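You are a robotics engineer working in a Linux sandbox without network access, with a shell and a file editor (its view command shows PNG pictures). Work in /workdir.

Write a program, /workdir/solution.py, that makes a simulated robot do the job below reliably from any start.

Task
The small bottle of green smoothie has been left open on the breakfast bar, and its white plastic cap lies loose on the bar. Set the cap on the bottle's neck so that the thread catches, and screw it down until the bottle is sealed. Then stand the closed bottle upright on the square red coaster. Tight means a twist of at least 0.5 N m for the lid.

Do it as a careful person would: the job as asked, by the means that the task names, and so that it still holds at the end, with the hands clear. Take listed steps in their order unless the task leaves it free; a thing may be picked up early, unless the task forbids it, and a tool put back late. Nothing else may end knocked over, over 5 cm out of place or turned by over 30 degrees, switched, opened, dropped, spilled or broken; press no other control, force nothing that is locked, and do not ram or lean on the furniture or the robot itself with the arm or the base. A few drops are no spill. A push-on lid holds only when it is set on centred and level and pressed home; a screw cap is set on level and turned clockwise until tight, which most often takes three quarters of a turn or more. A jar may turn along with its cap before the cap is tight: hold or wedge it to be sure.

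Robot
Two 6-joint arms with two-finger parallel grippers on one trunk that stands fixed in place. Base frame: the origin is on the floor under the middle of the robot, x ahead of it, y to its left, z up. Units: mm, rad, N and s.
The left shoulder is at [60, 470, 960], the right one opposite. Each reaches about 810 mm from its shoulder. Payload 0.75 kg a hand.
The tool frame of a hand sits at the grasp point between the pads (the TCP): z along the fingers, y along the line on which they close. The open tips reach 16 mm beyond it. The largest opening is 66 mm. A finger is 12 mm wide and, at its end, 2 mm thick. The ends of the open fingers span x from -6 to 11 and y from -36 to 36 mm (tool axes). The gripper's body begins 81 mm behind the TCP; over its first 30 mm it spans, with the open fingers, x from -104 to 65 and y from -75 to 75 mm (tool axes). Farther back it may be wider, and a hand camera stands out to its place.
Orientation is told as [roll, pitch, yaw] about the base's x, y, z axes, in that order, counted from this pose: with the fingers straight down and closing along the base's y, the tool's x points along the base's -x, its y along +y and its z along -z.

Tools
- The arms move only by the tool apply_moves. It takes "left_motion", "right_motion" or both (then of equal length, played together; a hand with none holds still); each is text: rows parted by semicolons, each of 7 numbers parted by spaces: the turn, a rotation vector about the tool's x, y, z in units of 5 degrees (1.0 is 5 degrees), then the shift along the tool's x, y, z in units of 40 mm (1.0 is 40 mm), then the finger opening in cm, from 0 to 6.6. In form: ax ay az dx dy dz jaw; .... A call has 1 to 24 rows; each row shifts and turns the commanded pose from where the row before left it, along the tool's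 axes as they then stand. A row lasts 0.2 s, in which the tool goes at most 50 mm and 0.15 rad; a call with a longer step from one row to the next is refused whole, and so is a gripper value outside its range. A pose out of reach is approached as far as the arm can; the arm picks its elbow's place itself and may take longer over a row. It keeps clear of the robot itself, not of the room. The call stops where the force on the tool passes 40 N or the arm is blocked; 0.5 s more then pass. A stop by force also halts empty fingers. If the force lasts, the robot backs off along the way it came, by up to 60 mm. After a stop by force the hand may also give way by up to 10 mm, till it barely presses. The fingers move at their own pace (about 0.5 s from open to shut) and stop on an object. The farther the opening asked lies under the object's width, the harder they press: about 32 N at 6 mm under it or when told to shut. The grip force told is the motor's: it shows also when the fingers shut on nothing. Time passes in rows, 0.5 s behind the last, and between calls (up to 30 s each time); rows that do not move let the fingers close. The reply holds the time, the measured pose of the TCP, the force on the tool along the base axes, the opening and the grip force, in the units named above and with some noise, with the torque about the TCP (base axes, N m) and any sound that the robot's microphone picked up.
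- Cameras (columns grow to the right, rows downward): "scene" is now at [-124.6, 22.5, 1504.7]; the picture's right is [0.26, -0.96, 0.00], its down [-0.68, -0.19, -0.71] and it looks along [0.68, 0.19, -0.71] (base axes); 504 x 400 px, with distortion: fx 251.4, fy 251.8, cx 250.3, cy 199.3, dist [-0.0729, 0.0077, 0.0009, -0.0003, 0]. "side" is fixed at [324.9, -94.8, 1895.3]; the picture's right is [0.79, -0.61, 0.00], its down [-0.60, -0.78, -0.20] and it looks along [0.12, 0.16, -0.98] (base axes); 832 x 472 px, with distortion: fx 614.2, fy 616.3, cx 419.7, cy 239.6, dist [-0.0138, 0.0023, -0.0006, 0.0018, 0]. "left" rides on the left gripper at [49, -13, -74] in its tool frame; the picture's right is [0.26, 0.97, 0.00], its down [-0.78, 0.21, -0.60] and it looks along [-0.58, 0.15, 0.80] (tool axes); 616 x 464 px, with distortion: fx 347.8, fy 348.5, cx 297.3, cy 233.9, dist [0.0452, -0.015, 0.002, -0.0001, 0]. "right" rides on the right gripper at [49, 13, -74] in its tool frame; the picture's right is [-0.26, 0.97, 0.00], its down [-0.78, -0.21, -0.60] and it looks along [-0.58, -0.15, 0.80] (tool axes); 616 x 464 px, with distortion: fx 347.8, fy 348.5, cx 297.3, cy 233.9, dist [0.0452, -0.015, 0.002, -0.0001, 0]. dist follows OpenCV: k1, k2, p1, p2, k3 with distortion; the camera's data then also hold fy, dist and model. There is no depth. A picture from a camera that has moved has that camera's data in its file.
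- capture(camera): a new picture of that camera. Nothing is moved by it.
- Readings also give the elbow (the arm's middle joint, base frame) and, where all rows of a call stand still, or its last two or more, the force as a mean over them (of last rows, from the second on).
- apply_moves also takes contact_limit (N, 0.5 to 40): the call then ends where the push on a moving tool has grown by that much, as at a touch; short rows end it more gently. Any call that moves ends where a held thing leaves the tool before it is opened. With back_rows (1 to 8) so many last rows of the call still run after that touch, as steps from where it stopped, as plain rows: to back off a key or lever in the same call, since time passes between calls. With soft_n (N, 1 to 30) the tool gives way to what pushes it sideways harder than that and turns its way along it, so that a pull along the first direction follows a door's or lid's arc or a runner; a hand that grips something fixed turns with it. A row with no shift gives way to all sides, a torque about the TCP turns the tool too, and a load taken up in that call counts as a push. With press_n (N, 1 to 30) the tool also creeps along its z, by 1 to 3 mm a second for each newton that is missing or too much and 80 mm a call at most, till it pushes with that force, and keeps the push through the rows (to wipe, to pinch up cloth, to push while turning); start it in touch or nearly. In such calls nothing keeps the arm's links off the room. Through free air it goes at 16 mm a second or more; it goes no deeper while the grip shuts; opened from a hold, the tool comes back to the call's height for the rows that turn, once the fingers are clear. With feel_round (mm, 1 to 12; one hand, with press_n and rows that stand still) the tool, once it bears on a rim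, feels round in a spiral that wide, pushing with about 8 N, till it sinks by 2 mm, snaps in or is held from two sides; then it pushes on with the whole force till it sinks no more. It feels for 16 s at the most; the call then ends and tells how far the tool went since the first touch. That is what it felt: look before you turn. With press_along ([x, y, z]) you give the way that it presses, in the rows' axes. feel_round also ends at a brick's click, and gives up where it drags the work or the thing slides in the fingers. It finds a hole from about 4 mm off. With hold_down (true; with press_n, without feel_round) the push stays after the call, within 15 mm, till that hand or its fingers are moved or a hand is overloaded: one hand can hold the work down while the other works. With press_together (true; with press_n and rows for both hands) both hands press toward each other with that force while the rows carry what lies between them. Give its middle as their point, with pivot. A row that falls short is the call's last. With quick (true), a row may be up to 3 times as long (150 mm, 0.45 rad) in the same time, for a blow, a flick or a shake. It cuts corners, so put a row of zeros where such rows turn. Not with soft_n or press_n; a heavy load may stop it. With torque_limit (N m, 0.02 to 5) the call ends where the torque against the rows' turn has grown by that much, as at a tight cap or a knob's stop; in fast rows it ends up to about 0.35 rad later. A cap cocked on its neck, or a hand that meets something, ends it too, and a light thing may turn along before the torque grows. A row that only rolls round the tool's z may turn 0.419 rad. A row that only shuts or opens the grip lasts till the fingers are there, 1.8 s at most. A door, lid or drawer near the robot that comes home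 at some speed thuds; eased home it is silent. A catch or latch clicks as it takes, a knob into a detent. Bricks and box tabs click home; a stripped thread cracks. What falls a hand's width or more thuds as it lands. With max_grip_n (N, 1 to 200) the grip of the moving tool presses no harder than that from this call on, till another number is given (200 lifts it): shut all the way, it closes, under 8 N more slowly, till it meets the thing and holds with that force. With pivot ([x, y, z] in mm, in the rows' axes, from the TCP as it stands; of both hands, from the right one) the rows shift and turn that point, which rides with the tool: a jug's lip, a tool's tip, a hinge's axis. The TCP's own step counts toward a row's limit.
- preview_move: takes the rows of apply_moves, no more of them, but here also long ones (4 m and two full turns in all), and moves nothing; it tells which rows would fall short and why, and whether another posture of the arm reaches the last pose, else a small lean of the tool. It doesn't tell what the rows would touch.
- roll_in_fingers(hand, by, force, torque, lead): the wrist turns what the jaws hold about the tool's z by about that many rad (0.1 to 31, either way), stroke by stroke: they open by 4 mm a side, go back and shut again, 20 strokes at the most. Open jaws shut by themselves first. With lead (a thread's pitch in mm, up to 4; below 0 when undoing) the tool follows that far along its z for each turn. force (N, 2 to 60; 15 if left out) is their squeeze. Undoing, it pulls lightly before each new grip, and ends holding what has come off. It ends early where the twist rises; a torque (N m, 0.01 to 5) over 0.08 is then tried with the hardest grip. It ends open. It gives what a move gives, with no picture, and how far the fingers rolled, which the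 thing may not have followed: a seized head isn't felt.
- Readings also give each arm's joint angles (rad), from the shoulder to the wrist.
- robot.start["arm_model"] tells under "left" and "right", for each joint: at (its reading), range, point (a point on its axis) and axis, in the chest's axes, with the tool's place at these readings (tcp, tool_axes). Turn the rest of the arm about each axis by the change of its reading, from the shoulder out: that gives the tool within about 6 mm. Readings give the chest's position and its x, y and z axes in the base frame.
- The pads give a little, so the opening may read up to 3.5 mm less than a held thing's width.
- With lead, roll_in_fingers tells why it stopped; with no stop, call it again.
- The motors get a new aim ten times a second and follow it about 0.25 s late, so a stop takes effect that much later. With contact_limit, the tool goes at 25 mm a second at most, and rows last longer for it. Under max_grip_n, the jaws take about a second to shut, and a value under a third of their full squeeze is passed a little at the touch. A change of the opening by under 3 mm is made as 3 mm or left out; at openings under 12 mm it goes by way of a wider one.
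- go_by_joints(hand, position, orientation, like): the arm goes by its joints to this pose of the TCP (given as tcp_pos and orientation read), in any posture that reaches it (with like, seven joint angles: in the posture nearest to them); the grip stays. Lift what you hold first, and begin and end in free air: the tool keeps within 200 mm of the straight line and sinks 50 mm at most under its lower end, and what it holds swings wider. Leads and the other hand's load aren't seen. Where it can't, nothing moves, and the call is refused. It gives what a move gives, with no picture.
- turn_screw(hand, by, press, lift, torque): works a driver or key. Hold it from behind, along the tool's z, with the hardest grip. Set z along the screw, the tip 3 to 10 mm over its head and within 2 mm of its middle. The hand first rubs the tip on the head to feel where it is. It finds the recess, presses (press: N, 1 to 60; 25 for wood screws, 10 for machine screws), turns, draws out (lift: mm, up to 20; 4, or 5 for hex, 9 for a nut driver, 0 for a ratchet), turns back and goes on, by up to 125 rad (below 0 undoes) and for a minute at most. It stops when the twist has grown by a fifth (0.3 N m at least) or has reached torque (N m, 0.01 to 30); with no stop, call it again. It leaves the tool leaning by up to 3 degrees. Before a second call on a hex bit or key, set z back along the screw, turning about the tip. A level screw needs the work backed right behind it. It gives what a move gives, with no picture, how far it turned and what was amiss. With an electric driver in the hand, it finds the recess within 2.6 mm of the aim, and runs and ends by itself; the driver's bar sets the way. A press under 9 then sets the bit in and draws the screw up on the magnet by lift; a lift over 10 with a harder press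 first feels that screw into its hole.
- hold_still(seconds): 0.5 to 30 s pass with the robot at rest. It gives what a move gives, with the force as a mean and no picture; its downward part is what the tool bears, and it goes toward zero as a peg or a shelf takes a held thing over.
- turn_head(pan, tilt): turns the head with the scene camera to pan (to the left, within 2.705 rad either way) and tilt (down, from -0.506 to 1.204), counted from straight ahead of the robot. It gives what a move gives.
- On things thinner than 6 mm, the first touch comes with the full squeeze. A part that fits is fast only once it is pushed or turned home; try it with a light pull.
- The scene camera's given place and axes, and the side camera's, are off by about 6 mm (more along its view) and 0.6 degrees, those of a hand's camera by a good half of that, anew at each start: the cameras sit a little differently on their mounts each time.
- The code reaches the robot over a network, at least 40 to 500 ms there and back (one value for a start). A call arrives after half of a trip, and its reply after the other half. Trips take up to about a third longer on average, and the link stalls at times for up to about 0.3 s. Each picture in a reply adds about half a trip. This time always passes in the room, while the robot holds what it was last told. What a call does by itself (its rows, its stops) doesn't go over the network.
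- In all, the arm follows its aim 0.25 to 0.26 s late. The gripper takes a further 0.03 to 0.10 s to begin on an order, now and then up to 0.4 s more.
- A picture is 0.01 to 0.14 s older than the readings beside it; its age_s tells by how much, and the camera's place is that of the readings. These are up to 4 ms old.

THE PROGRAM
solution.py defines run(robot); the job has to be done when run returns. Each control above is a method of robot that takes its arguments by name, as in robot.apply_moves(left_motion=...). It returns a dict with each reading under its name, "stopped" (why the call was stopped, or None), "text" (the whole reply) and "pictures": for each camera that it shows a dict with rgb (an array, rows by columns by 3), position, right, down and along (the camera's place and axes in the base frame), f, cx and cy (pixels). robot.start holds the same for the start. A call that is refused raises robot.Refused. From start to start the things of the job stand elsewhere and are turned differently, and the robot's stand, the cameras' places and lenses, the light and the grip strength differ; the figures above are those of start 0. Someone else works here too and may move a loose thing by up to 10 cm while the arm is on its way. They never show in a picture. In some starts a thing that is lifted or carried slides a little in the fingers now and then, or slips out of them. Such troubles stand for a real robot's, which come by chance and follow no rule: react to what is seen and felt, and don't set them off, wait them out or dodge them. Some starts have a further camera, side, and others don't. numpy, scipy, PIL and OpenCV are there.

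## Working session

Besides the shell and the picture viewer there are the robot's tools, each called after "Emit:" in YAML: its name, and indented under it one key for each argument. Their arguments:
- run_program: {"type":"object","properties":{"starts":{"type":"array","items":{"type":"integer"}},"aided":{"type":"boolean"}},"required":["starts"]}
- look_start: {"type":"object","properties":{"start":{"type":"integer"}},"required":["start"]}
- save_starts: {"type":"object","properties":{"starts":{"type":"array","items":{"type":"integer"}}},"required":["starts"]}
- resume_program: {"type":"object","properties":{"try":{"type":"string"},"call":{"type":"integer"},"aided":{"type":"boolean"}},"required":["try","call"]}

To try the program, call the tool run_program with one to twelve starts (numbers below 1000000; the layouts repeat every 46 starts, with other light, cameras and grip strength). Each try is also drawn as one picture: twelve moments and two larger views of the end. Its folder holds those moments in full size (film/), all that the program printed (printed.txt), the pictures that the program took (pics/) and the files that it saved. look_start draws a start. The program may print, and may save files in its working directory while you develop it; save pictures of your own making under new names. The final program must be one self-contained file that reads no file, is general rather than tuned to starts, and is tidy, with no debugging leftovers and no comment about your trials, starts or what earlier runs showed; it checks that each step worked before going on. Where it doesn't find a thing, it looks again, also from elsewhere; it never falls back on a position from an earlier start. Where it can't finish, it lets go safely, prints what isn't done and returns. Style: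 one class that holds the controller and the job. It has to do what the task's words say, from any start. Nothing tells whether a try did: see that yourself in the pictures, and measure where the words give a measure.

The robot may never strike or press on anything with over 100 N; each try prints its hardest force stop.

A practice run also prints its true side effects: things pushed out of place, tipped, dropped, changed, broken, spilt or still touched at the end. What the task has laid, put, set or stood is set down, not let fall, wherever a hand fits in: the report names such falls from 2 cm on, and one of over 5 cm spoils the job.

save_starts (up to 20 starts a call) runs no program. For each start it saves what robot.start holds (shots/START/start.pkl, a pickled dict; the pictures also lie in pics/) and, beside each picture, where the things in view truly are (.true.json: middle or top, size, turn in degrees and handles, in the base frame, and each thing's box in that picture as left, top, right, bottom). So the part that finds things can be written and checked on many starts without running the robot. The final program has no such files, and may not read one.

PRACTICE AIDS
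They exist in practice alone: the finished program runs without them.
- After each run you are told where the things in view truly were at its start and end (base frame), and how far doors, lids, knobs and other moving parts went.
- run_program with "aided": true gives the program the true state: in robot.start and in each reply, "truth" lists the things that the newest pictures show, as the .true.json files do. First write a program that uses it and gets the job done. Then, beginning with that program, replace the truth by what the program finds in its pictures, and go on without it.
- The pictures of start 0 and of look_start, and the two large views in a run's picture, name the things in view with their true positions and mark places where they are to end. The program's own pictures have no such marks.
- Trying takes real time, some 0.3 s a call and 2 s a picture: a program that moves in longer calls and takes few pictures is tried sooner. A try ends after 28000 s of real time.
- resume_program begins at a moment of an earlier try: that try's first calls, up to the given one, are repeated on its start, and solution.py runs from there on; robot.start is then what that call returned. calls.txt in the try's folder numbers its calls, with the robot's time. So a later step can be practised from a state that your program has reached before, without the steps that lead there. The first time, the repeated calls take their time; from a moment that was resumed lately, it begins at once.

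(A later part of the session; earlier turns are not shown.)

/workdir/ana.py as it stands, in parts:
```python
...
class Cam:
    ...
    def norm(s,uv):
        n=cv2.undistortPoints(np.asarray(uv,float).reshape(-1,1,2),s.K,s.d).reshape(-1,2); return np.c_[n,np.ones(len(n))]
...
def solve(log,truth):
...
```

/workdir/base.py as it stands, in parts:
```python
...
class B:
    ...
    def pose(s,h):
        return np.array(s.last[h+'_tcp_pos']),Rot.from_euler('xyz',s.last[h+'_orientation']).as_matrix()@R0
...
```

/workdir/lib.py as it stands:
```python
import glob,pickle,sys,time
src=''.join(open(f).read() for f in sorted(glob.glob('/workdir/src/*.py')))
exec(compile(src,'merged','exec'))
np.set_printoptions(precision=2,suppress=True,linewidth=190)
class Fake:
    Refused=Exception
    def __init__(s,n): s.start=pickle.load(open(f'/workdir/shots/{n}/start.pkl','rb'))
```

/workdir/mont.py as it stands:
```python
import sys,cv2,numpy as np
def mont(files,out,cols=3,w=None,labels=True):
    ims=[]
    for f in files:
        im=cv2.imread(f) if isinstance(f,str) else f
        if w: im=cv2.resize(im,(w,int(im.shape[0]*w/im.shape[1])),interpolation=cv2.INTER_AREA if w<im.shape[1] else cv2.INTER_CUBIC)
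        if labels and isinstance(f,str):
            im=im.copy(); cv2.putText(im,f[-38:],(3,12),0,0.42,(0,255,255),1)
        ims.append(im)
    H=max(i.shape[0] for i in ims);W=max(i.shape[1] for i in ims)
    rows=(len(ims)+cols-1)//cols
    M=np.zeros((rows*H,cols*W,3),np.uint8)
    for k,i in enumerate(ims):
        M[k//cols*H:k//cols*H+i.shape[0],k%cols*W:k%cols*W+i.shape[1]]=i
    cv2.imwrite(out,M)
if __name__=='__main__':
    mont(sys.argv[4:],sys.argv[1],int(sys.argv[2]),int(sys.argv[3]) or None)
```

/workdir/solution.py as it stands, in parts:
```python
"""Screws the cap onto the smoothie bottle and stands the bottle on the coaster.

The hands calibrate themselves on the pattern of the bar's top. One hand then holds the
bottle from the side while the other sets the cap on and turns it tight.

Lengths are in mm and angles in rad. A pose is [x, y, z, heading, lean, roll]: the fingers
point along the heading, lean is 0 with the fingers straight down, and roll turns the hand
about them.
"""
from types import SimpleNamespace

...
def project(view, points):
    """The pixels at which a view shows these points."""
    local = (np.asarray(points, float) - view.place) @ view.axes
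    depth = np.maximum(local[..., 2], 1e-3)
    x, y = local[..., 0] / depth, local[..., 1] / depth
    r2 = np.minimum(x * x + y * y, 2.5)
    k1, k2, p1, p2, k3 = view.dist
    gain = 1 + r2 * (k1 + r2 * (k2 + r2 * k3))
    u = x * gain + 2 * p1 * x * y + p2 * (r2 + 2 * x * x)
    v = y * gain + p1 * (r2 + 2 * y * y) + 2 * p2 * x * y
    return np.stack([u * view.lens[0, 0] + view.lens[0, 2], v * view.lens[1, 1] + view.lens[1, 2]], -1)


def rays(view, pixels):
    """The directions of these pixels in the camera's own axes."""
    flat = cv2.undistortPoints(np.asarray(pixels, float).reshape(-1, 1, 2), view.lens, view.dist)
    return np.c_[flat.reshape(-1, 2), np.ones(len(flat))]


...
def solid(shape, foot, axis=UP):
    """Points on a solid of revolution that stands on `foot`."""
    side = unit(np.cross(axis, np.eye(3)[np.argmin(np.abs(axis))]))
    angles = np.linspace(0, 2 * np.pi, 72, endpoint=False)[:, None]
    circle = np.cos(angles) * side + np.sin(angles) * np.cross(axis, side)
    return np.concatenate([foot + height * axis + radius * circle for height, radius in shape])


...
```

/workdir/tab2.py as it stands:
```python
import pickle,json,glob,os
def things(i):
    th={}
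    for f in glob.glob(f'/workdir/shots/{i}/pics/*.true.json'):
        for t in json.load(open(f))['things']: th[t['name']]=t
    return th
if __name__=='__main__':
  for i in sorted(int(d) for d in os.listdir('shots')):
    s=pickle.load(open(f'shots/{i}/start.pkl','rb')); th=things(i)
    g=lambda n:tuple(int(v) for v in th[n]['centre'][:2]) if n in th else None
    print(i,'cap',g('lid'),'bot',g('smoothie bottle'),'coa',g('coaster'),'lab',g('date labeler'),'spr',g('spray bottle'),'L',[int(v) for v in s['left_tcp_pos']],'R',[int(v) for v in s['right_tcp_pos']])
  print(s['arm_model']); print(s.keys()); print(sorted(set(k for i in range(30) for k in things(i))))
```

View /workdir/tmp/m.png

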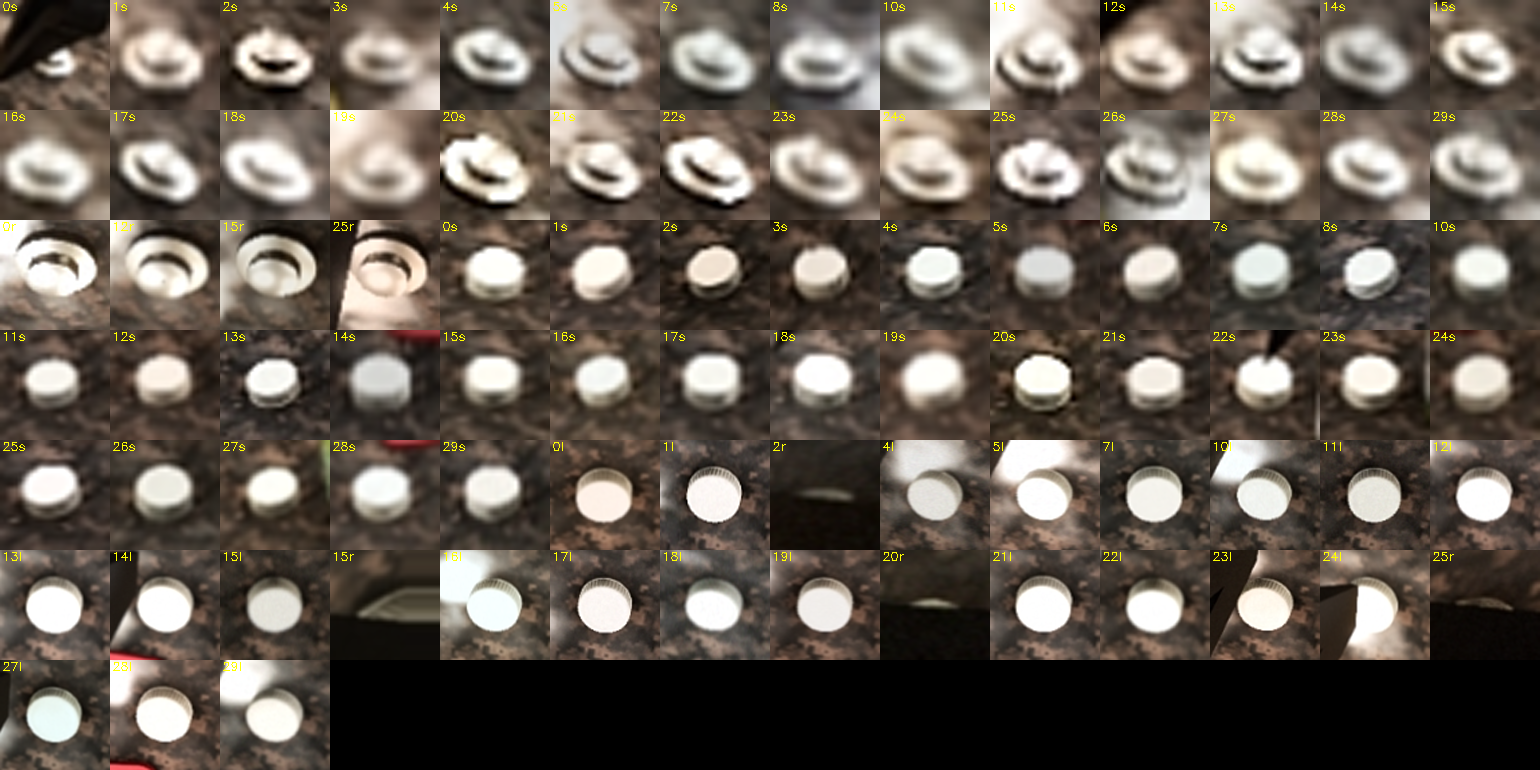

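```bash
cd /workdir; rm src/*.py
cat > src/00_head.py <<'E'
"""Screws the cap onto the smoothie bottle and stands the bottle on the coaster.

The hands calibrate themselves on the pattern of the bar's top. The bottle is brought to a
spot that both hands reach well and the cap is set on. One hand then holds the bottle from
the side while the other turns the cap tight from above.

Lengths are in mm and angles in rad. A frame is a pair of a place and axes; most functions
take many frames at once, too. The fingers point along the heading, lean is 0 with the
fingers straight down, and roll turns the hand about them.
"""
from types import SimpleNamespace

import cv2
import numpy as np
from scipy import ndimage
from scipy.optimize import least_squares
from scipy.sparse.csgraph import dijkstra
from scipy.spatial.distance import cdist
from scipy.spatial.transform import Rotation

HANDS = ("left", "right")
OTHER = {"left": "right", "right": "left"}
UP = np.array([0.0, 0.0, 1.0])
FINGERS_DOWN = np.diag([-1.0, 1.0, -1.0])
OPEN = 6.6
CAMERA_PLACE = np.array([49.0, 0.0, -74.0])

# How far each joint trails its command, and how far it hangs below it.
FRICTION = np.radians([0.13, 0.95, 0.42, 0.05, 0.17, 0.15])
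SAG = np.radians([0.0, -0.9, -0.1, 0.0, 0.0, 0.0])

# Balls that cover a finger and the rest of a hand, as (x, y, z, radius) in the tool's axes.
FINGER_BALLS = np.array([(2, 2, 8, 9), (2, 5, -8, 12), (0, 8, -28, 16), (0, 10, -56, 22)], float)
HAND_BALLS = np.array([(0, -48, -96, 30), (0, 0, -96, 32), (0, 48, -96, 30), (44, 0, -86, 22),
                       (-48, 0, -104, 22), (-84, 0, -100, 26), (0, 0, -140, 36), (0, 0, -180, 36)], float)
ARM_RADIUS = 32.0

# Outlines as (height, radius).
CAP_TOP = [(15.0, 19.8)]
JUICE_SHAPE = [(84.0, 27.3), (92.0, 26.3), (102.0, 23.5), (110.0, 20.5), (117.0, 17.8)]
RING_SHAPE = [(130.5, 20.0), (134.5, 20.0)]
CAP_HEIGHT, CAP_RADIUS = 15.0, 20.5
BOTTLE_HEIGHT, BOTTLE_RADIUS = 148.0, 28.0
COASTER_HEIGHT, COASTER_SIDE = 6.0, 90.0
CAP_SEAT = 139.5
BAR_HEIGHT = 915.0

# The map of the bar: its cells and the height up to which things may stand on it.
CELL = 2.5
GRID = np.stack(np.meshgrid(np.arange(100, 1100, CELL), np.arange(-750, 650, CELL), indexing="ij"), -1)
TALLEST = 300.0


def turn(vectors):
    vectors = np.asarray(vectors, float)
    return Rotation.from_rotvec(vectors.reshape(-1, 3)).as_matrix().reshape(*vectors.shape, 3)


def turn_of(matrices):
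    return Rotation.from_matrix(matrices.reshape(-1, 3, 3)).as_rotvec().reshape(matrices.shape[:-1])


def length(vectors):
    return np.linalg.norm(vectors, axis=-1)


def unit(vectors):
    return vectors / np.maximum(length(vectors), 1e-9)[..., None]


def dot(a, b):
    return np.sum(a * b, axis=-1)


def at(spots, heights):
    """Points above spots of the floor plan."""
    spots = np.asarray(spots, float)
    return np.stack(np.broadcast_arrays(spots[..., 0], spots[..., 1], heights), -1)


def axes_of(heading, lean, roll=0.0):
    angles = np.stack(np.broadcast_arrays(heading, -lean, -roll), -1)
    matrices = Rotation.from_euler("ZYZ", angles.reshape(-1, 3)).as_matrix()
    return matrices.reshape(*angles.shape, 3) @ FINGERS_DOWN


def between(start, end, shares):
    """Frames on the straight way from one frame to another."""
    spin = turn_of(np.swapaxes(start[1], -1, -2) @ end[1])
    shares = np.asarray(shares)[:, None]
    return (start[0][..., None, :] + (end[0] - start[0])[..., None, :] * shares,
            start[1][..., None, :, :] @ turn(spin[..., None, :] * shares))


def steps(start, end, shift=25.0, spin=0.1):
    """The frames after `start` up to `end`, in steps of no more than this shift and spin."""
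    count = int(max(length(end[0] - start[0]) / shift, length(turn_of(start[1].T @ end[1])) / spin)) + 1
    return list(zip(*between(start, end, np.arange(1, count + 1) / count)))


def on_map(cells, spots):
    """The values of a map at these spots."""
    index = np.clip(np.round((spots[..., :2] - GRID[0, 0]) / CELL).astype(int), 0, np.array(cells.shape) - 1)
    return cells[index[..., 0], index[..., 1]]


def disc(radius):
    return cv2.getStructuringElement(cv2.MORPH_ELLIPSE, (2 * round(radius / CELL) + 1,) * 2)


def project(view, points):
    """The pixels at which a view shows these points."""
    local = (np.asarray(points, float) - view.place) @ view.axes
    depth = np.maximum(local[..., 2], 1e-3)
    x, y = local[..., 0] / depth, local[..., 1] / depth
    r2 = np.minimum(x * x + y * y, 2.5)
    k1, k2, p1, p2, k3 = view.dist
    gain = 1 + r2 * (k1 + r2 * (k2 + r2 * k3))
    u = x * gain + 2 * p1 * x * y + p2 * (r2 + 2 * x * x)
    v = y * gain + p1 * (r2 + 2 * y * y) + 2 * p2 * x * y
    return np.stack([u * view.lens[0, 0] + view.lens[0, 2], v * view.lens[1, 1] + view.lens[1, 2]], -1)


def rays(view, pixels):
    """The directions of these pixels in the camera's own axes."""
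    flat = cv2.undistortPoints(np.asarray(pixels, float).reshape(-1, 1, 2), view.lens, view.dist)
    return np.c_[flat.reshape(-1, 2), np.ones(len(flat))]


def sample(image, pixels):
    pixels = np.clip(pixels, -9, 9999).astype(np.float32)
    return cv2.remap(np.asarray(image, np.float32), pixels[..., 0], pixels[..., 1], cv2.INTER_LINEAR)


def silhouette(view, points):
    """The pixels that a convex body covers."""
    mask = np.zeros(view.rgb.shape[:2], np.uint8)
    pixels = np.clip(np.round(project(view, points)), -3000, 3000)
    return cv2.fillConvexPoly(mask, cv2.convexHull(pixels.astype(np.int32)), 1) > 0


def solid(shape, foot, axis=UP):
    """Points on a solid of revolution that stands on `foot`."""
    side = unit(np.cross([0.0, 1.0, 0.0], axis))
    angles = np.linspace(0, 2 * np.pi, 72, endpoint=False)[:, None]
    circle = np.cos(angles) * side + np.sin(angles) * np.cross(axis, side)
    return np.concatenate([foot + height * axis + radius * circle for height, radius in shape])


def square(middle, angle, half=COASTER_SIDE / 2, corner=10.0):
    """Points on the rim of a level square with round corners."""
    angles = (np.arange(32) + 0.5) * np.pi / 16
    ways = np.c_[np.cos(angles), np.sin(angles), np.zeros(32)]
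    return middle + ((half - corner) * np.sign(ways) + corner * ways) @ turn(angle * UP).T


E
cat > src/10_arm.py <<'E'
class CapJob:
    def __init__(self, robot):
        self.robot = robot
        self.state = robot.start
        self.random = np.random.default_rng(0)
        self.shoulder, self.links = {}, {}
        for hand in HANDS:
            model = robot.start["arm_model"][hand]
            points = np.array([model["point"][1], model["point"][3], model["point"][5], model["tcp"]])
            self.shoulder[hand] = points[0] + robot.start["chest position"]
            self.links[hand] = length(np.diff(points, axis=0))
        self.command = {hand: self.reading(hand) for hand in HANDS}
        self.jaw = {hand: OPEN for hand in HANDS}
        self.sag = {hand: SAG.copy() for hand in HANDS}
        self.sense = {hand: np.zeros(6) for hand in HANDS}
        self.flaws = {hand: np.zeros(15) for hand in HANDS}
        self.bar = BAR_HEIGHT
        self.views, self.pairs = [], []
        self.spot = {}
        self.holds = {hand: None for hand in HANDS}
        self.coaster_angle = 0.0
        self.capped = self.sealed = False
        self.clearance = self.inland = self.bare = None

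    # ---------------------------------------------------------------- the arms' geometry

    def reading(self, hand):
        angles = self.state[hand + "_orientation"]
        return (np.array(self.state[hand + "_tcp_pos"], float),
                Rotation.from_euler("xyz", angles).as_matrix() @ FINGERS_DOWN)

    def posture(self, hand, place, axes):
        """The elbow-up posture that reaches a frame. Slack is what the arm lacks of being straight."""
        upper, fore, palm = self.links[hand]
        shoulder = self.shoulder[hand]
        fingers = axes[..., 2]
        wrist = place - palm * fingers
        span = length(wrist - shoulder)[..., None]
        along = unit(wrist - shoulder)
        hinge = unit(np.cross(UP, along))
        foot = np.minimum((span ** 2 + upper ** 2 - fore ** 2) / (2 * span), upper - 0.1)
        elbow = shoulder + foot * along + np.sqrt(upper ** 2 - foot ** 2) * np.cross(along, hinge)
        forearm = unit(wrist - elbow)
        knuckle = unit(np.cross(forearm, fingers))
        return SimpleNamespace(
            elbow=elbow, wrist=wrist, hinge=hinge, forearm=forearm, knuckle=knuckle,
            slack=upper + fore - span[..., 0],
            twist=np.arctan2(dot(np.cross(hinge, knuckle), forearm), dot(hinge, knuckle)),
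            bend=np.arccos(np.clip(dot(forearm, fingers), -1, 1)),
            roll=np.arctan2(dot(np.cross(knuckle, axes[..., 1]), fingers), dot(knuckle, axes[..., 1])))

    def bearing(self, hand, spots):
        """The heading from a shoulder to these spots."""
        way = np.asarray(spots)[..., :2] - self.shoulder[hand][:2]
        return np.arctan2(way[..., 1], way[..., 0])

    def joint_lines(self, hand, place, axes):
        """Each joint's axis and a point on it, from the shoulder out."""
        arm = self.posture(hand, place, axes)
        shoulder = self.shoulder[hand]
        return (np.array([UP, arm.hinge, arm.hinge, arm.forearm, arm.knuckle, axes[:, 2]]),
                np.array([shoulder, shoulder, arm.elbow, arm.wrist, arm.wrist, arm.wrist]))

    def joint_step(self, hand, start, end):
        """The joints' turns that take the tool from a frame to another near it."""
        ways, points = self.joint_lines(hand, *start)
        jacobian = np.c_[np.cross(ways, start[0] - points), ways].T
        return np.linalg.solve(jacobian, np.r_[end[0] - start[0], turn_of(end[1] @ start[1].T)])

    @staticmethod
    def displacement(turns, lines):
        """The spin and shift that the hand gets from these turns of the joints."""
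        spin, shift = np.eye(3), np.zeros(3)
        for step, point in zip(turn(lines[0] * turns[:, None]), lines[1]):
            shift += spin @ (point - step @ point)
            spin = spin @ step
        return spin, shift

    def distortion(self, flaws, lines):
        """The spin and shift that take a hand from where it is read to where it is."""
        spin, shift = self.displacement(flaws[:6], lines)
        return spin, shift + flaws[6:9]

    def tool(self, hand):
        """The true frame of a hand's tool."""
        place, axes = self.reading(hand)
        spin, shift = self.distortion(self.flaws[hand], self.joint_lines(hand, place, axes))
        return spin @ place + shift, spin @ axes

    def as_read(self, hand, place, axes):
        """What the readings tell when the tool truly has this frame."""
        read = place, axes
        for _ in range(6):
            spin, shift = self.distortion(self.flaws[hand], self.joint_lines(hand, *read))
            read = spin.T @ (place - shift), spin.T @ axes
        return read

    # ---------------------------------------------------------------- moving

    def play(self, hand, frames, still=2, **options):
        """Commands a series of frames as they are. A stop is a setback."""
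        rows = []
        place, axes = self.command[hand]
        for frame in frames:
            for next_place, next_axes in steps((place, axes), frame, 45.0, 0.14):
                rows.append([*turn_of(axes.T @ next_axes) / np.radians(5), *axes.T @ (next_place - place) / 40])
                place, axes = next_place, next_axes
        rows += [[0.0] * 6] * still
        for first in range(0, len(rows), 24):
            text = ";".join(" ".join(f"{value:.5f}" for value in [*row, self.jaw[hand]])
                            for row in rows[first:first + 24])
            self.state = self.robot.apply_moves(**{hand + "_motion": text}, **options)
            if self.state["stopped"]:
                self.command[hand] = self.reading(hand)
                raise RuntimeError(f"the {hand} hand was stopped: {self.state['stopped']}")
        self.command[hand] = place, axes

    def move(self, hand, frames, shift=25.0):
        """Takes the tool through true frames, with each joint's command led past its friction."""
        way = [self.tool(hand)]
        for frame in frames:
            way += steps(way[-1], frame, shift, shift / 250)
        before, led = self.reading(hand), []
        for frame in way[1:]:
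            goal = self.as_read(hand, *frame)
            step = self.joint_step(hand, before, goal)
            self.sense[hand] = np.where(np.abs(step) > 0.001, np.sign(step), self.sense[hand])
            spin, offset = self.displacement(self.sag[hand] + FRICTION * self.sense[hand],
                                             self.joint_lines(hand, *goal))
            led.append((spin @ goal[0] + offset, spin @ goal[1]))
            before = goal
        self.play(hand, led)
        lag = self.joint_step(hand, self.reading(hand), before)
        self.sag[hand] = np.clip(self.sag[hand] + 0.7 * lag, SAG - 0.04, SAG + 0.04)
        if length(self.reading(hand)[0] - before[0]) > 35:
            raise RuntimeError(f"the {hand} hand fell short")

    def settle(self, hand, frame, within=1.5, tries=6):
        """Brings the tool to a frame within so many mm. Tells whether it got there."""
        for _ in range(tries):
            self.move(hand, [frame], 10.0)
            place, axes = self.tool(hand)
            if length(frame[0] - place) < within and length(turn_of(frame[1] @ axes.T)) < 0.008 * within:
                return True
        return False

    def creep(self, hand, frame, stride=12.0, within=1.5):
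        """Goes straight to a frame, in strides that each correct the one before."""
        for stop in steps(self.tool(hand), frame, stride, 0.15)[:-1]:
            self.move(hand, [stop], 10.0)
        return self.settle(hand, frame, within)

    def grip(self, hand, opening, **options):
        """Sets the fingers and tells how wide they then are."""
        self.jaw[hand] = opening
        self.play(hand, [], still=4, **options)
        return self.state[hand + "_opening"]

E
cat > src/20_calib.py <<'E'
    # ---------------------------------------------------------------- pictures and calibration

    def look(self, camera, learn=True):
        """Takes a picture. A hand's picture also refines the calibration."""
        view = self.make_view(camera, self.robot.capture(camera=camera)["pictures"][camera])
        if learn and camera in HANDS:
            self.learn_from(view)
        return view

    def make_view(self, camera, picture):
        axes = np.array([picture["right"], picture["down"], picture["along"]], float).T
        view = SimpleNamespace(
            camera=camera, rgb=np.asarray(picture["rgb"], np.float32),
            place=np.array(picture["position"], float), axes=Rotation.from_matrix(axes).as_matrix(),
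            lens=np.array([[picture["f"], 0, picture["cx"]],
                           [0, picture.get("fy", picture["f"]), picture["cy"]], [0, 0, 1]], float),
            dist=np.array(picture.get("dist", np.zeros(5)), float),
            hidden=np.zeros(picture["rgb"].shape[:2], bool))
        if camera in HANDS:
            view.read, view.tool = (view.place, view.axes), self.reading(camera)
            view.lines = self.joint_lines(camera, *view.tool)
            view.place, view.axes = self.camera_pose(view, self.flaws[camera])
            view.hidden |= self.finger_mask(view)
        for hand in HANDS:
            if hand != camera:
                view.hidden |= self.arm_mask(view, hand)
        return view

    def finger_mask(self, view):
        """Where a hand's own fingers may be in its picture."""
        place, axes = self.tool(view.camera)
        half = self.state[view.camera + "_opening"] / 2
        corners = np.array([(x, half + y, z)
                            for z, xs, ys in ((19, (-9, 12), (-4, 7)), (-35, (-20, 24), (-5, 27)),
                                              (-60, (-25, 30), (-5, 27)))
                            for x in xs for y in ys])
        return silhouette(view, place + corners @ axes.T) | silhouette(view, place + (corners * [1, -1, 1]) @ axes.T)

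    def arm_mask(self, view, hand):
        """Where an arm may be in another camera's picture."""
        mask = np.zeros(view.rgb.shape[:2], bool)
        for centre, radius in zip(*self.balls(hand, *self.tool(hand))):
            way = unit(centre - view.place)
            if way @ view.axes[:, 2] > 0.45:
                mask |= silhouette(view, solid([(0.0, radius + 12)], centre, way))
        return mask

    def camera_pose(self, view, flaws):
        spin, shift = self.distortion(flaws, view.lines)
        place, axes = view.read
        return spin @ (place + axes @ flaws[9:12]) + shift, spin @ axes @ turn(flaws[12:15])

    def stone(self, view):
        """The cells of the map at which a picture shows the bar's dull, mottled stone."""
        points = at(GRID, self.bar)
        pixels = project(view, points)
        seen = (sample(~view.hidden, pixels) > 0.99) & (unit(view.place - points)[..., 2] > 0.3)
        flat = sample(cv2.GaussianBlur(view.rgb, (0, 0), 0.5), pixels)
        red, green, blue = cv2.split(cv2.GaussianBlur(flat, (0, 0), 0.7))
        shade = np.log(red + 10)
        grain = np.abs(cv2.GaussianBlur(shade, (0, 0), 1) - cv2.GaussianBlur(shade, (0, 0), 3))
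        mottled = cv2.medianBlur(np.clip(1000 * grain, 0, 255).astype(np.uint8), 11) > 14
        dull = (np.maximum(red, green) < 165) & (green < 1.12 * red + 8) & (red < 1.6 * green + 8)
        dull &= (green < 1.45 * blue + 8) & (blue < 1.25 * red + 10)
        mask = cv2.morphologyEx((seen & dull & mottled).astype(np.uint8), cv2.MORPH_CLOSE, disc(3))
        return cv2.morphologyEx(mask, cv2.MORPH_OPEN, disc(8))

    def stone_marks(self, view):
        """Distinct spots of the bar's pattern, found in the picture as seen from straight above."""
        corner = view.place[:2] + 200 * unit(view.axes[:2, 2]) - 300
        points = at(corner + np.stack(np.meshgrid(np.arange(600), np.arange(600)), -1), self.bar)
        shade = cv2.GaussianBlur(np.log(sample(view.rgb[..., 0], project(view, points)) + 8), (0, 0), 1.0)
        shade -= cv2.GaussianBlur(shade, (0, 0), 10)
        shade /= np.sqrt(cv2.GaussianBlur(shade * shade, (0, 0), 12) + 0.004)
        spots, looks = cv2.SIFT_create(1500, contrastThreshold=0.03).detectAndCompute(
            np.clip(128 + 55 * shade, 0, 255).astype(np.uint8),
            on_map(cv2.erode(self.stone(view), disc(5)), points))
        if len(spots) < 20:
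            return None
        places = at(corner + [spot.pt for spot in spots], self.bar)
        offsets = view.place - places
        blur = np.hypot(0.2, 0.3 * dot(offsets, offsets) / (view.lens[0, 0] * offsets[:, 2]))
        return SimpleNamespace(places=places, rays=rays(view, project(view, places)), looks=looks, blur=blur)

    def learn_from(self, view):
        """Pairs the view's marks with those of earlier views and fits the arms' flaws anew."""
        view.marks = marks = self.stone_marks(view)
        if marks is None:
            return
        middle = marks.places.mean(axis=0)
        nearest = np.argsort([length(other.marks.places.mean(axis=0) - middle) for other in self.views])
        known = len(self.pairs)
        for hand in HANDS:
            for index in [index for index in nearest if self.views[index].camera == hand][:4]:
                other = self.views[index].marks
                mine, theirs = self.match(marks, other).T
                if len(mine):
                    self.pairs.append(np.c_[np.full(len(mine), len(self.views)), np.full(len(mine), index),
                                            marks.rays[mine], other.rays[theirs],
                                            np.hypot(marks.blur[mine], other.blur[theirs])])
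        self.views.append(view)
        if len(self.pairs) > known:
            self.fit_flaws()

    def match(self, marks, other):
        """Index pairs of marks that show the same spot of the bar."""
        matches = np.array([(best.queryIdx, best.trainIdx)
                            for best, second in cv2.BFMatcher().knnMatch(marks.looks, other.looks, k=2)
                            if best.distance < 0.8 * second.distance], int).reshape(-1, 2)
        matches = matches[length(marks.places[matches[:, 0]] - other.places[matches[:, 1]]) < 120]
        if len(matches) >= 15:
            _, agree = cv2.findHomography(marks.places[matches[:, 0], :2], other.places[matches[:, 1], :2],
                                          cv2.RANSAC, 1.5)
            if agree is not None and agree.sum() >= 15:
                return self.random.permutation(matches[agree.ravel() > 0])[:40]
        return matches[:0]

    def fit_flaws(self):
        """Fits joint offsets, the arms' and cameras' mounts and the bar's height to all paired marks."""
        pairs = np.concatenate(self.pairs)
        spread = np.r_[np.tile([0.02, 0.01, 0.01, 0.05, 0.05, 0.05, 3, 3, 3, 3, 3, 5, 0.006, 0.006, 0.006], 2), 10]
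        centre = np.r_[np.zeros(30), BAR_HEIGHT]

        def unpack(scaled):
            values = centre + scaled * spread
            return {"left": values[:15], "right": values[15:30]}, values[30]

        def misfit(scaled):
            flaws, bar = unpack(scaled)
            poses = [self.camera_pose(view, flaws[view.camera]) for view in self.views]
            places, axes = np.array([pose[0] for pose in poses]), np.array([pose[1] for pose in poses])
            spots = []
            for index, ways in ((pairs[:, 0].astype(int), pairs[:, 2:5]), (pairs[:, 1].astype(int), pairs[:, 5:8])):
                ways = np.einsum("nij,nj->ni", axes[index], ways)
                spots.append(places[index, :2] + ways[:, :2] * ((bar - places[index, 2]) / ways[:, 2])[:, None])
            gaps = (spots[0] - spots[1]) / pairs[:, 8:]
            gaps /= (1 + dot(gaps, gaps) / 4)[:, None] ** 0.25
            return np.r_[0.3 * gaps.ravel(), scaled]

        guess = (np.r_[self.flaws["left"], self.flaws["right"], self.bar] - centre) / spread
        self.flaws, self.bar = unpack(least_squares(misfit, guess, method="lm", ftol=1e-4, max_nfev=600).x)
        for view in self.views:
            view.place, view.axes = self.camera_pose(view, self.flaws[view.camera])

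E
cat > src/30_see.py <<'E'
    # ---------------------------------------------------------------- finding things

    @staticmethod
    def shade(view, name):
        """How much each pixel has of a thing's colour, from 0 to 1."""
        red, green, blue = cv2.split(view.rgb)
        if name == "bottle":
            lime = np.minimum(green - blue, np.minimum(5 * (green - 1.02 * red), 4 * (red - 0.55 * green)))
            return np.clip(2 * lime / (green + 25), 0, 1)
        if name == "coaster":
            return np.clip(2.5 * np.minimum(red - 1.35 * green, 4 * (blue - 0.6 * green)) / (red + 25), 0, 1)
        return view.rgb.min(axis=2) / 255

    @staticmethod
    def fit_outline(view, shade, shape, guess, spread, reaches):
        """Fits a convex shape to the edges round a bright area of `shade`, within ever fewer pixels.

        Returns the shape's parameters and the share of its outline that lies on an edge.
        """
        shade = cv2.GaussianBlur(shade, (0, 0), 0.8)
        height, width = shade.shape
        values, share = np.array(guess, float), 0.0
        for reach in reaches:
            pixels = project(view, shape(values))
            hull = cv2.convexHull(pixels.astype(np.float32), returnPoints=False).ravel()
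            after = np.roll(hull, -1)
            walked = np.r_[0, np.cumsum(length(pixels[after] - pixels[hull]))]
            stops = np.interp(np.linspace(0, walked[-1], 120, endpoint=False), walked, np.arange(len(walked)))
            first, second, part = hull[stops.astype(int)], after[stops.astype(int)], (stops % 1)[:, None]
            spots = pixels[first] * (1 - part) + pixels[second] * part
            normals = unit((pixels[second] - pixels[first])[:, ::-1] * [1, -1])
            normals *= np.sign(dot(normals, spots - spots.mean(axis=0)))[:, None]
            offsets = np.arange(-reach - 1.5, reach + 1.6, 0.25)
            profiles = sample(shade, spots[:, None] + offsets[:, None] * normals[:, None])
            drops = profiles[:, :-12] - profiles[:, 12:]
            best = np.argmax(drops * (1 - 0.3 * (offsets[6:-6] / reach) ** 2), axis=1)
            used = (spots.min(axis=1) > reach) & (spots < [width - reach, height - reach]).all(axis=1)
            used &= (sample(view.hidden, spots[None])[0] < 0.5) & (drops.max(axis=1) > 0.08)
            if used.sum() < 15:
                return values, 0.0
            edges = dot(spots, normals) + offsets[6:-6][best]

            def gaps(trial):
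                moved = project(view, shape(trial))
                return (dot(moved[first] * (1 - part) + moved[second] * part, normals) - edges)[used]

            values = least_squares(lambda trial: np.r_[gaps(trial), 3 * (trial - guess) / spread], values,
                                   loss="cauchy", f_scale=reach / 4, x_scale=spread).x
            share = np.sum(np.abs(gaps(values)) < 1.5) / 120
            view.dbg = (spots + normals * offsets[6:-6][best][:, None])[used], project(view, shape(values))  # DEBUG
        return values, share

    def blobs(self, view, shade, height, inner, outer, rough):
        """The spots at which a level disc is evenly bright in a dim ring, best first, with their contrast."""
        points = at(GRID, height)
        pixels = project(view, points)
        seen = (sample(~view.hidden, pixels) > 0.99) & (unit(view.place - points)[..., 2] > 0.3)
        seen &= (GRID[..., 0] < 850) & (np.abs(GRID[..., 1]) < 550)
        seen, flat = seen.astype(np.float32), sample(shade, pixels)

        def mean(cells, radius, hole=0.0):
            ring = disc(radius).astype(np.float32)
            ring *= length(np.indices(ring.shape).T - len(ring) // 2) * CELL >= hole
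            cover = cv2.filter2D(seen, -1, ring / ring.sum())
            return cv2.filter2D(cells * seen, -1, ring / ring.sum()) / np.maximum(cover, 0.01), cover

        inside, cover = mean(flat, inner)
        scatter = np.sqrt(np.maximum(mean(flat * flat, inner)[0] - inside * inside, 0))
        contrast = (inside - rough * scatter - mean(flat, outer + 5, outer)[0]) * (cover > 0.6)
        peaks = (contrast == ndimage.maximum_filter(contrast, 15)) & (contrast > 0.12)
        order = np.argsort(-contrast[peaks])[:4]
        return list(zip(GRID[peaks][order], contrast[peaks][order]))

    def sightings(self, view, name, foot):
        """The places at which a view seems to show a thing that stands at this height, best first."""
        shade = self.shade(view, name)
        found = []
        blob = {"cap": (foot + CAP_HEIGHT, 15, 23, 3.0), "bottle": (foot + 98, 20, 34, 0.0),
                "coaster": (foot + COASTER_HEIGHT, 40, 64, 0.5)}[name]
        for spot, contrast in self.blobs(view, shade, *blob):
            pixel = view.lens[0, 0] / length(at(spot, blob[0]) - view.place)
            reaches = np.maximum(pixel * np.array([4, 2, 1]), 2.0)
            if name == "coaster":
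                values, share = max((self.fit_outline(view, shade, lambda v: square(at(v, blob[0]), v[2]),
                                                      np.r_[spot, angle], np.array([10, 10, 0.5]), 2 * reaches)
                                     for angle in np.radians([0, 30, 60])), key=lambda fit: fit[1])
            else:
                shape = CAP_TOP if name == "cap" else JUICE_SHAPE
                values, share = self.fit_outline(view, shade, lambda v: solid(shape, at(v, foot)),
                                                 spot, np.array([10.0, 10.0]), reaches)
            found.append(SimpleNamespace(spot=values[:2], angle=values[-1], share=share, contrast=contrast))
            found[-1].dbg = getattr(view, "dbg", None)  # DEBUG
        return sorted(found, key=lambda sight: -sight.share * sight.contrast)

E
cat > src/40_plan.py <<'E'
    # ---------------------------------------------------------------- the room round the arms

    def balls(self, hand, place, axes):
        """Centres and radii of balls that cover an arm. The fingers come first."""
        arm = self.posture(hand, place, axes)
        half = {None: OPEN * 5, "cap": CAP_RADIUS, "bottle": BOTTLE_RADIUS}[self.holds[hand]]
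        finger = FINGER_BALLS + [0, half, 0, 0]
        balls = np.r_[finger, finger * [1, -1, 1, 1], HAND_BALLS]
        centres = [place[..., None, :] + balls[:, :3] @ np.swapaxes(axes, -1, -2)]
        for start, end in ((arm.wrist, arm.elbow), (arm.elbow, self.shoulder[hand])):
            centres.append(start[..., None, :] + (end - start)[..., None, :] * np.linspace(0, 0.85, 7)[:, None])
        return np.concatenate(centres, axis=-2), np.r_[balls[:, 3], np.full(14, ARM_RADIUS)]
E
cat > t5.py <<'E'
from lib import *
from mont import mont
import json
from tab2 import things
names={'cap':'lid','bottle':'smoothie bottle','coaster':'coaster'}
for n in range(0,30):
    F=Fake(n); j=CapJob(F); th=things(n)
    for c in ('scene','left','right'):
        v=j.make_view(c,F.start['pictures'][c]); s=f'{n:2d} {c:5s}'
        for k,nm in names.items():
            t=np.array(th[nm]['centre'][:2]) if nm in th else np.zeros(2)
            S=j.sightings(v,k,915.)
            s+=' | '+k+' '+' '.join(('*' if length(q.spot-t)<(25 if c=='scene' else 50) else '')+'%.2f/%.2f'%(q.contrast,q.share)+('(%d)'%length(q.spot-t) if i==0 else '') for i,q in enumerate(S[:3]))
        print(s)
E
time python3 t5.py
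```

```text
 0 scene | cap *0.61/1.00(12) 0.16/0.49 0.14/0.29 | bottle 0.86/0.71(27) 0.31/0.31 | coaster 
 0 left  | cap *0.68/0.68(26) 0.38/0.51 0.24/0.29 | bottle 0.27/0.13(351) | coaster *0.97/0.62(39)
 0 right | cap 0.30/0.60(245) 0.35/0.37 0.26/0.28 | bottle  | coaster 
 1 scene | cap *0.64/0.93(10) 0.26/0.53 0.18/0.40 | bottle *0.59/0.65(24) | coaster *0.98/0.90(13)
 1 left  | cap *0.75/0.96(12) *0.39/0.43 0.30/0.44 | bottle *0.66/0.64(19) 0.14/0.00 | coaster 
 1 right | cap 0.33/0.61(585) 0.31/0.23 0.12/0.33 | bottle  | coaster 
 2 scene | cap *0.64/1.00(10) 0.25/0.53 0.19/0.72 | bottle 0.33/0.42(90) 0.35/0.29 | coaster *0.97/1.00(12)
 2 left  | cap  | bottle  | coaster 
 2 right | cap 0.29/0.69(200) 0.27/0.66 0.18/0.48 | bottle *0.85/0.61(22) 0.22/0.17 0.18/0.15 | coaster 
 3 scene | cap *0.60/1.00(10) 0.23/0.87 0.22/0.61 | bottle *0.79/0.72(18) 0.12/0.00 | coaster *0.93/0.87(16)
 3 left  | cap  | bottle  | coaster 
 3 right | cap 0.34/0.76(362) 0.28/0.68 0.30/0.53 | bottle *0.80/0.70(18) 0.32/0.00 0.19/0.00 | coaster 
 4 scene | cap *0.66/1.00(11) 0.22/0.76 0.21/0.77 | bottle *0.88/0.92(8) 0.19/0.45 | coaster *0.93/0.82(14)
 4 left  | cap  | bottle  | coaster *0.98/0.49(13)
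 4 right | cap 0.24/0.70(646) 0.24/0.14 | bottle  | coaster 
 5 scene | cap *0.53/1.00(16) 0.16/0.48 0.18/0.41 | bottle *0.87/0.68(3) 0.20/0.28 | coaster *0.90/0.65(13)
 5 left  | cap *0.62/0.73(15) *0.36/0.55 0.21/0.38 | bottle  | coaster *0.86/0.57(20)
 5 right | cap 0.35/0.70(639) 0.21/0.73 0.12/0.58 | bottle  | coaster 
 6 scene | cap *0.61/1.00(4) 0.16/0.53 | bottle 0.31/0.42(88) | coaster *0.30/0.36(7)
 6 left  | cap 0.15/0.68(519) 0.15/0.20 | bottle  | coaster 
 6 right | cap 0.43/0.74(217) 0.32/0.40 0.19/0.49 | bottle *0.85/0.68(13) 0.15/0.00 | coaster 
 7 scene | cap *0.61/1.00(9) 0.18/0.86 0.21/0.48 | bottle *0.80/1.00(9) 0.22/0.68 0.31/0.39 | coaster *0.97/0.93(12)
 7 left  | cap *0.72/0.95(6) 0.16/0.45 0.14/0.14 | bottle 0.25/0.00(446) | coaster *0.20/0.00(25)
 7 right | cap 0.41/0.89(600) 0.28/0.18 | bottle  | coaster 
 8 scene | cap *0.62/1.00(6) 0.24/0.66 0.31/0.47 | bottle 0.27/0.29(107) 0.34/0.22 | coaster *0.88/0.80(6)
 8 left  | cap 0.14/0.23(561) | bottle  | coaster 
 8 right | cap 0.25/0.66(402) 0.23/0.56 0.13/0.26 | bottle *0.84/0.71(16) | coaster 0.67/0.49(76)
 9 scene | cap 0.64/1.00(428) 0.24/0.60 0.20/0.53 | bottle *0.75/0.97(6) 0.26/0.73 0.26/0.59 | coaster *0.91/0.95(11)
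 9 left  | cap 0.13/0.33(927) | bottle  | coaster 
 9 right | cap  | bottle  | coaster 
10 scene | cap *0.64/1.00(5) 0.26/0.58 0.19/0.77 | bottle 0.64/0.39(34) 0.19/0.19 | coaster *0.98/0.47(10)
10 left  | cap *0.67/0.72(10) 0.22/0.40 | bottle  | coaster *1.00/0.95(12)
10 right | cap 0.29/0.70(193) 0.32/0.51 0.25/0.35 | bottle *0.89/0.38(11) | coaster 
11 scene | cap *0.67/1.00(6) 0.26/0.80 0.27/0.70 | bottle 0.86/0.88(28) 0.36/0.48 0.21/0.24 | coaster *0.60/0.68(7)
11 left  | cap *0.70/1.00(11) 0.33/0.62 0.31/0.34 | bottle  | coaster *0.55/0.36(23)
11 right | cap 0.45/0.49(628) 0.14/0.32 | bottle  | coaster 
12 scene | cap *0.55/1.00(7) 0.23/0.44 0.14/0.46 | bottle 0.63/0.57(44) | coaster *0.92/0.46(14)
12 left  | cap *0.75/0.97(15) 0.15/0.33 0.13/0.18 | bottle *0.53/0.29(22) 0.16/0.00 | coaster 
12 right | cap 0.34/0.57(266) 0.13/0.42 0.18/0.13 | bottle  | coaster *0.98/0.50(11)
13 scene | cap *0.69/1.00(9) 0.24/0.84 0.21/0.80 | bottle *0.85/0.85(14) 0.21/0.64 0.22/0.36 | coaster *0.74/0.68(11)
13 left  | cap *0.74/0.96(7) 0.26/0.46 0.18/0.17 | bottle 0.23/0.25(364) | coaster 
13 right | cap 0.45/0.72(634) 0.14/0.31 | bottle  | coaster 
14 scene | cap *0.55/1.00(15) 0.23/0.78 0.20/0.37 | bottle *0.78/0.88(13) 0.25/0.22 0.13/0.33 | coaster *0.92/0.62(13)
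14 left  | cap *0.72/0.76(17) 0.23/0.13 | bottle  | coaster *0.85/0.33(15)
14 right | cap 0.46/0.52(577) | bottle  | coaster 
15 scene | cap *0.63/1.00(18) 0.23/0.79 | bottle *0.81/0.72(9) 0.28/0.69 | coaster *0.73/0.44(18)
15 left  | cap *0.66/1.00(10) 0.14/0.18 | bottle 0.38/0.00(401) | coaster *0.99/0.45(7)
15 right | cap 0.12/0.72(432) 0.14/0.43 0.13/0.12 | bottle *0.49/0.17(6) | coaster 
16 scene | cap *0.64/1.00(12) 0.25/0.58 0.24/0.62 | bottle 0.80/0.61(29) 0.30/0.41 0.19/0.33 | coaster *0.68/0.51(22)
16 left  | cap *0.52/0.92(6) 0.21/0.33 0.13/0.33 | bottle 0.14/0.00(414) 0.14/0.00 | coaster *0.81/0.44(19)
16 right | cap 0.25/0.55(246) 0.15/0.28 0.14/0.20 | bottle *0.63/0.19(15) | coaster 
17 scene | cap *0.67/1.00(19) 0.22/0.51 0.26/0.38 | bottle *0.87/0.92(16) 0.21/0.30 | coaster *0.63/0.45(18)
17 left  | cap *0.75/0.97(17) | bottle 0.14/0.00(63) | coaster *1.00/0.93(20)
17 right | cap 0.34/0.67(587) 0.24/0.23 0.13/0.32 | bottle  | coaster 
18 scene | cap *0.60/0.79(14) 0.29/0.83 0.15/0.53 | bottle *0.87/0.85(11) 0.23/0.17 | coaster 0.38/0.55(25)
18 left  | cap *0.65/0.98(44) 0.14/0.19 | bottle  | coaster 
18 right | cap 0.27/0.71(631) | bottle  | coaster 
19 scene | cap *0.61/1.00(11) 0.26/0.69 0.19/0.59 | bottle 0.73/0.72(34) | coaster 0.48/0.47(58)
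19 left  | cap *0.72/0.96(10) 0.14/0.17 | bottle 0.18/0.00(410) | coaster *0.33/0.12(33)
19 right | cap 0.43/0.83(653) 0.14/0.33 0.25/0.12 | bottle  | coaster 
20 scene | cap *0.72/1.00(13) 0.34/0.77 0.32/0.68 | bottle *0.93/0.74(19) 0.13/0.14 | coaster *0.97/1.00(16)
20 left  | cap 0.15/0.23(557) | bottle  | coaster 
20 right | cap 0.35/0.69(308) 0.29/0.68 0.28/0.62 | bottle *0.79/0.18(28) 0.31/0.12 | coaster 
21 scene | cap *0.62/1.00(4) 0.19/0.83 0.24/0.65 | bottle *0.84/0.82(7) 0.28/0.30 | coaster *0.98/0.64(11)
21 left  | cap *0.76/0.97(7) 0.15/0.23 0.16/0.17 | bottle  | coaster *0.97/0.54(8)
21 right | cap 0.39/0.75(645) 0.12/0.31 0.22/0.12 | bottle  | coaster 
22 scene | cap 0.20/0.85(212) 0.20/0.54 0.17/0.39 | bottle *0.84/0.67(13) | coaster *0.67/0.65(10)
22 left  | cap *0.74/1.00(21) 0.13/0.22 0.19/0.13 | bottle *0.84/0.41(11) 0.14/0.00 | coaster *0.37/0.36(31)
22 right | cap 0.32/0.78(664) 0.20/0.14 | bottle  | coaster 
23 scene | cap *0.66/1.00(16) 0.28/0.53 0.26/0.56 | bottle *0.90/0.77(9) | coaster *0.44/0.60(24)
23 left  | cap *0.65/0.77(4) 0.15/0.42 0.15/0.00 | bottle  | coaster *0.27/0.00(28)
23 right | cap 0.38/0.71(362) 0.30/0.66 0.20/0.62 | bottle 0.20/0.17(362) 0.20/0.12 | coaster *0.89/0.44(22)
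24 scene | cap *0.62/1.00(9) 0.22/0.87 0.20/0.56 | bottle 0.74/0.61(31) | coaster *0.96/1.00(10)
24 left  | cap 0.22/0.39(167) 0.16/0.33 | bottle  | coaster *0.98/0.63(28)
24 right | cap 0.29/0.53(628) | bottle  | coaster 
25 scene | cap *0.71/1.00(11) 0.25/0.79 0.23/0.79 | bottle *0.61/0.42(7) 0.22/0.21 | coaster *0.95/0.58(7)
25 left  | cap  | bottle  | coaster 
25 right | cap 0.31/0.67(240) 0.15/0.67 0.13/0.44 | bottle *0.43/0.51(18) | coaster 
26 scene | cap *0.64/1.00(17) 0.27/0.52 0.24/0.53 | bottle *0.84/0.89(13) 0.22/0.18 | coaster *0.80/0.61(23)
26 left  | cap 0.14/0.19(698) | bottle  | coaster 
26 right | cap 0.33/0.50(380) 0.27/0.57 0.24/0.57 | bottle *0.84/0.33(5) 0.13/0.00 | coaster *0.41/0.49(13)
27 scene | cap *0.72/1.00(11) 0.24/0.57 0.24/0.53 | bottle *0.91/0.68(15) | coaster *0.93/0.75(7)
27 left  | cap *0.72/0.83(33) 0.19/0.28 | bottle  | coaster 
27 right | cap 0.36/0.75(584) 0.13/0.32 | bottle  | coaster 
28 scene | cap *0.62/1.00(7) 0.27/0.71 0.29/0.56 | bottle *0.80/0.61(3) 0.31/0.57 | coaster *0.92/0.64(4)
28 left  | cap *0.72/0.98(21) *0.41/0.49 0.16/0.23 | bottle 0.22/0.00(408) | coaster *0.99/0.79(24)
28 right | cap 0.31/0.82(205) 0.18/0.81 0.22/0.48 | bottle *0.82/0.49(29) 0.25/0.00 | coaster 
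29 scene | cap *0.64/0.97(7) 0.30/0.55 0.23/0.70 | bottle *0.84/0.89(10) 0.21/0.27 | coaster *0.68/0.64(3)
29 left  | cap *0.65/0.82(9) 0.13/0.42 | bottle  | coaster 
29 right | cap 0.26/0.53(241) 0.17/0.63 0.20/0.48 | bottle 0.22/0.00(431) | coaster *0.90/0.59(16)
real	0m52.209s
user	0m49.194s
sys	0m2.711s
```

```bash
cd /workdir; cat > t6.py <<'E'
from lib import *
from mont import mont
L=pickle.load(open('runs/006_start0/log.pkl','rb'))
j=CapJob(Fake(0)); j.flaws,j.bar,_,_=pickle.load(open('runs/006_start0/cal.pkl','rb')); j.holds['right']='bottle'
ims=[]
def over(j,c,pic,box,sc):
    v=j.make_view(c,pic); im=cv2.resize((255*(v.rgb[...,::-1]/255)**0.55).astype(np.uint8),None,fx=sc,fy=sc,interpolation=cv2.INTER_CUBIC)
    for h in HANDS:
        for ce,r in zip(*j.balls(h,*j.tool(h))):
            px=project(v,solid([(0,r)],ce,unit(ce-v.place)))*sc
            cv2.polylines(im,[np.round(px).astype(np.int32)],True,(0,255,0),1)
    return im[box[1]*sc:box[3]*sc,box[0]*sc:box[2]*sc]
for l in L[-2:]:
    j.state=l['read']; ims.append(over(j,l['cam'],l['pic'],(150,130,630,472) if l['cam']=='side' else (0,60,504,400),2))
F=Fake(12); j=CapJob(F)
ims.append(over(j,'scene',F.start['pictures']['scene'],(0,60,504,400),2)); ims.append(over(j,'side',F.start['pictures']['side'],(0,0,504,340),2))
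mont(ims,'tmp/m.png',2)
E
python3 t6.py
```

```text
(no output)
```

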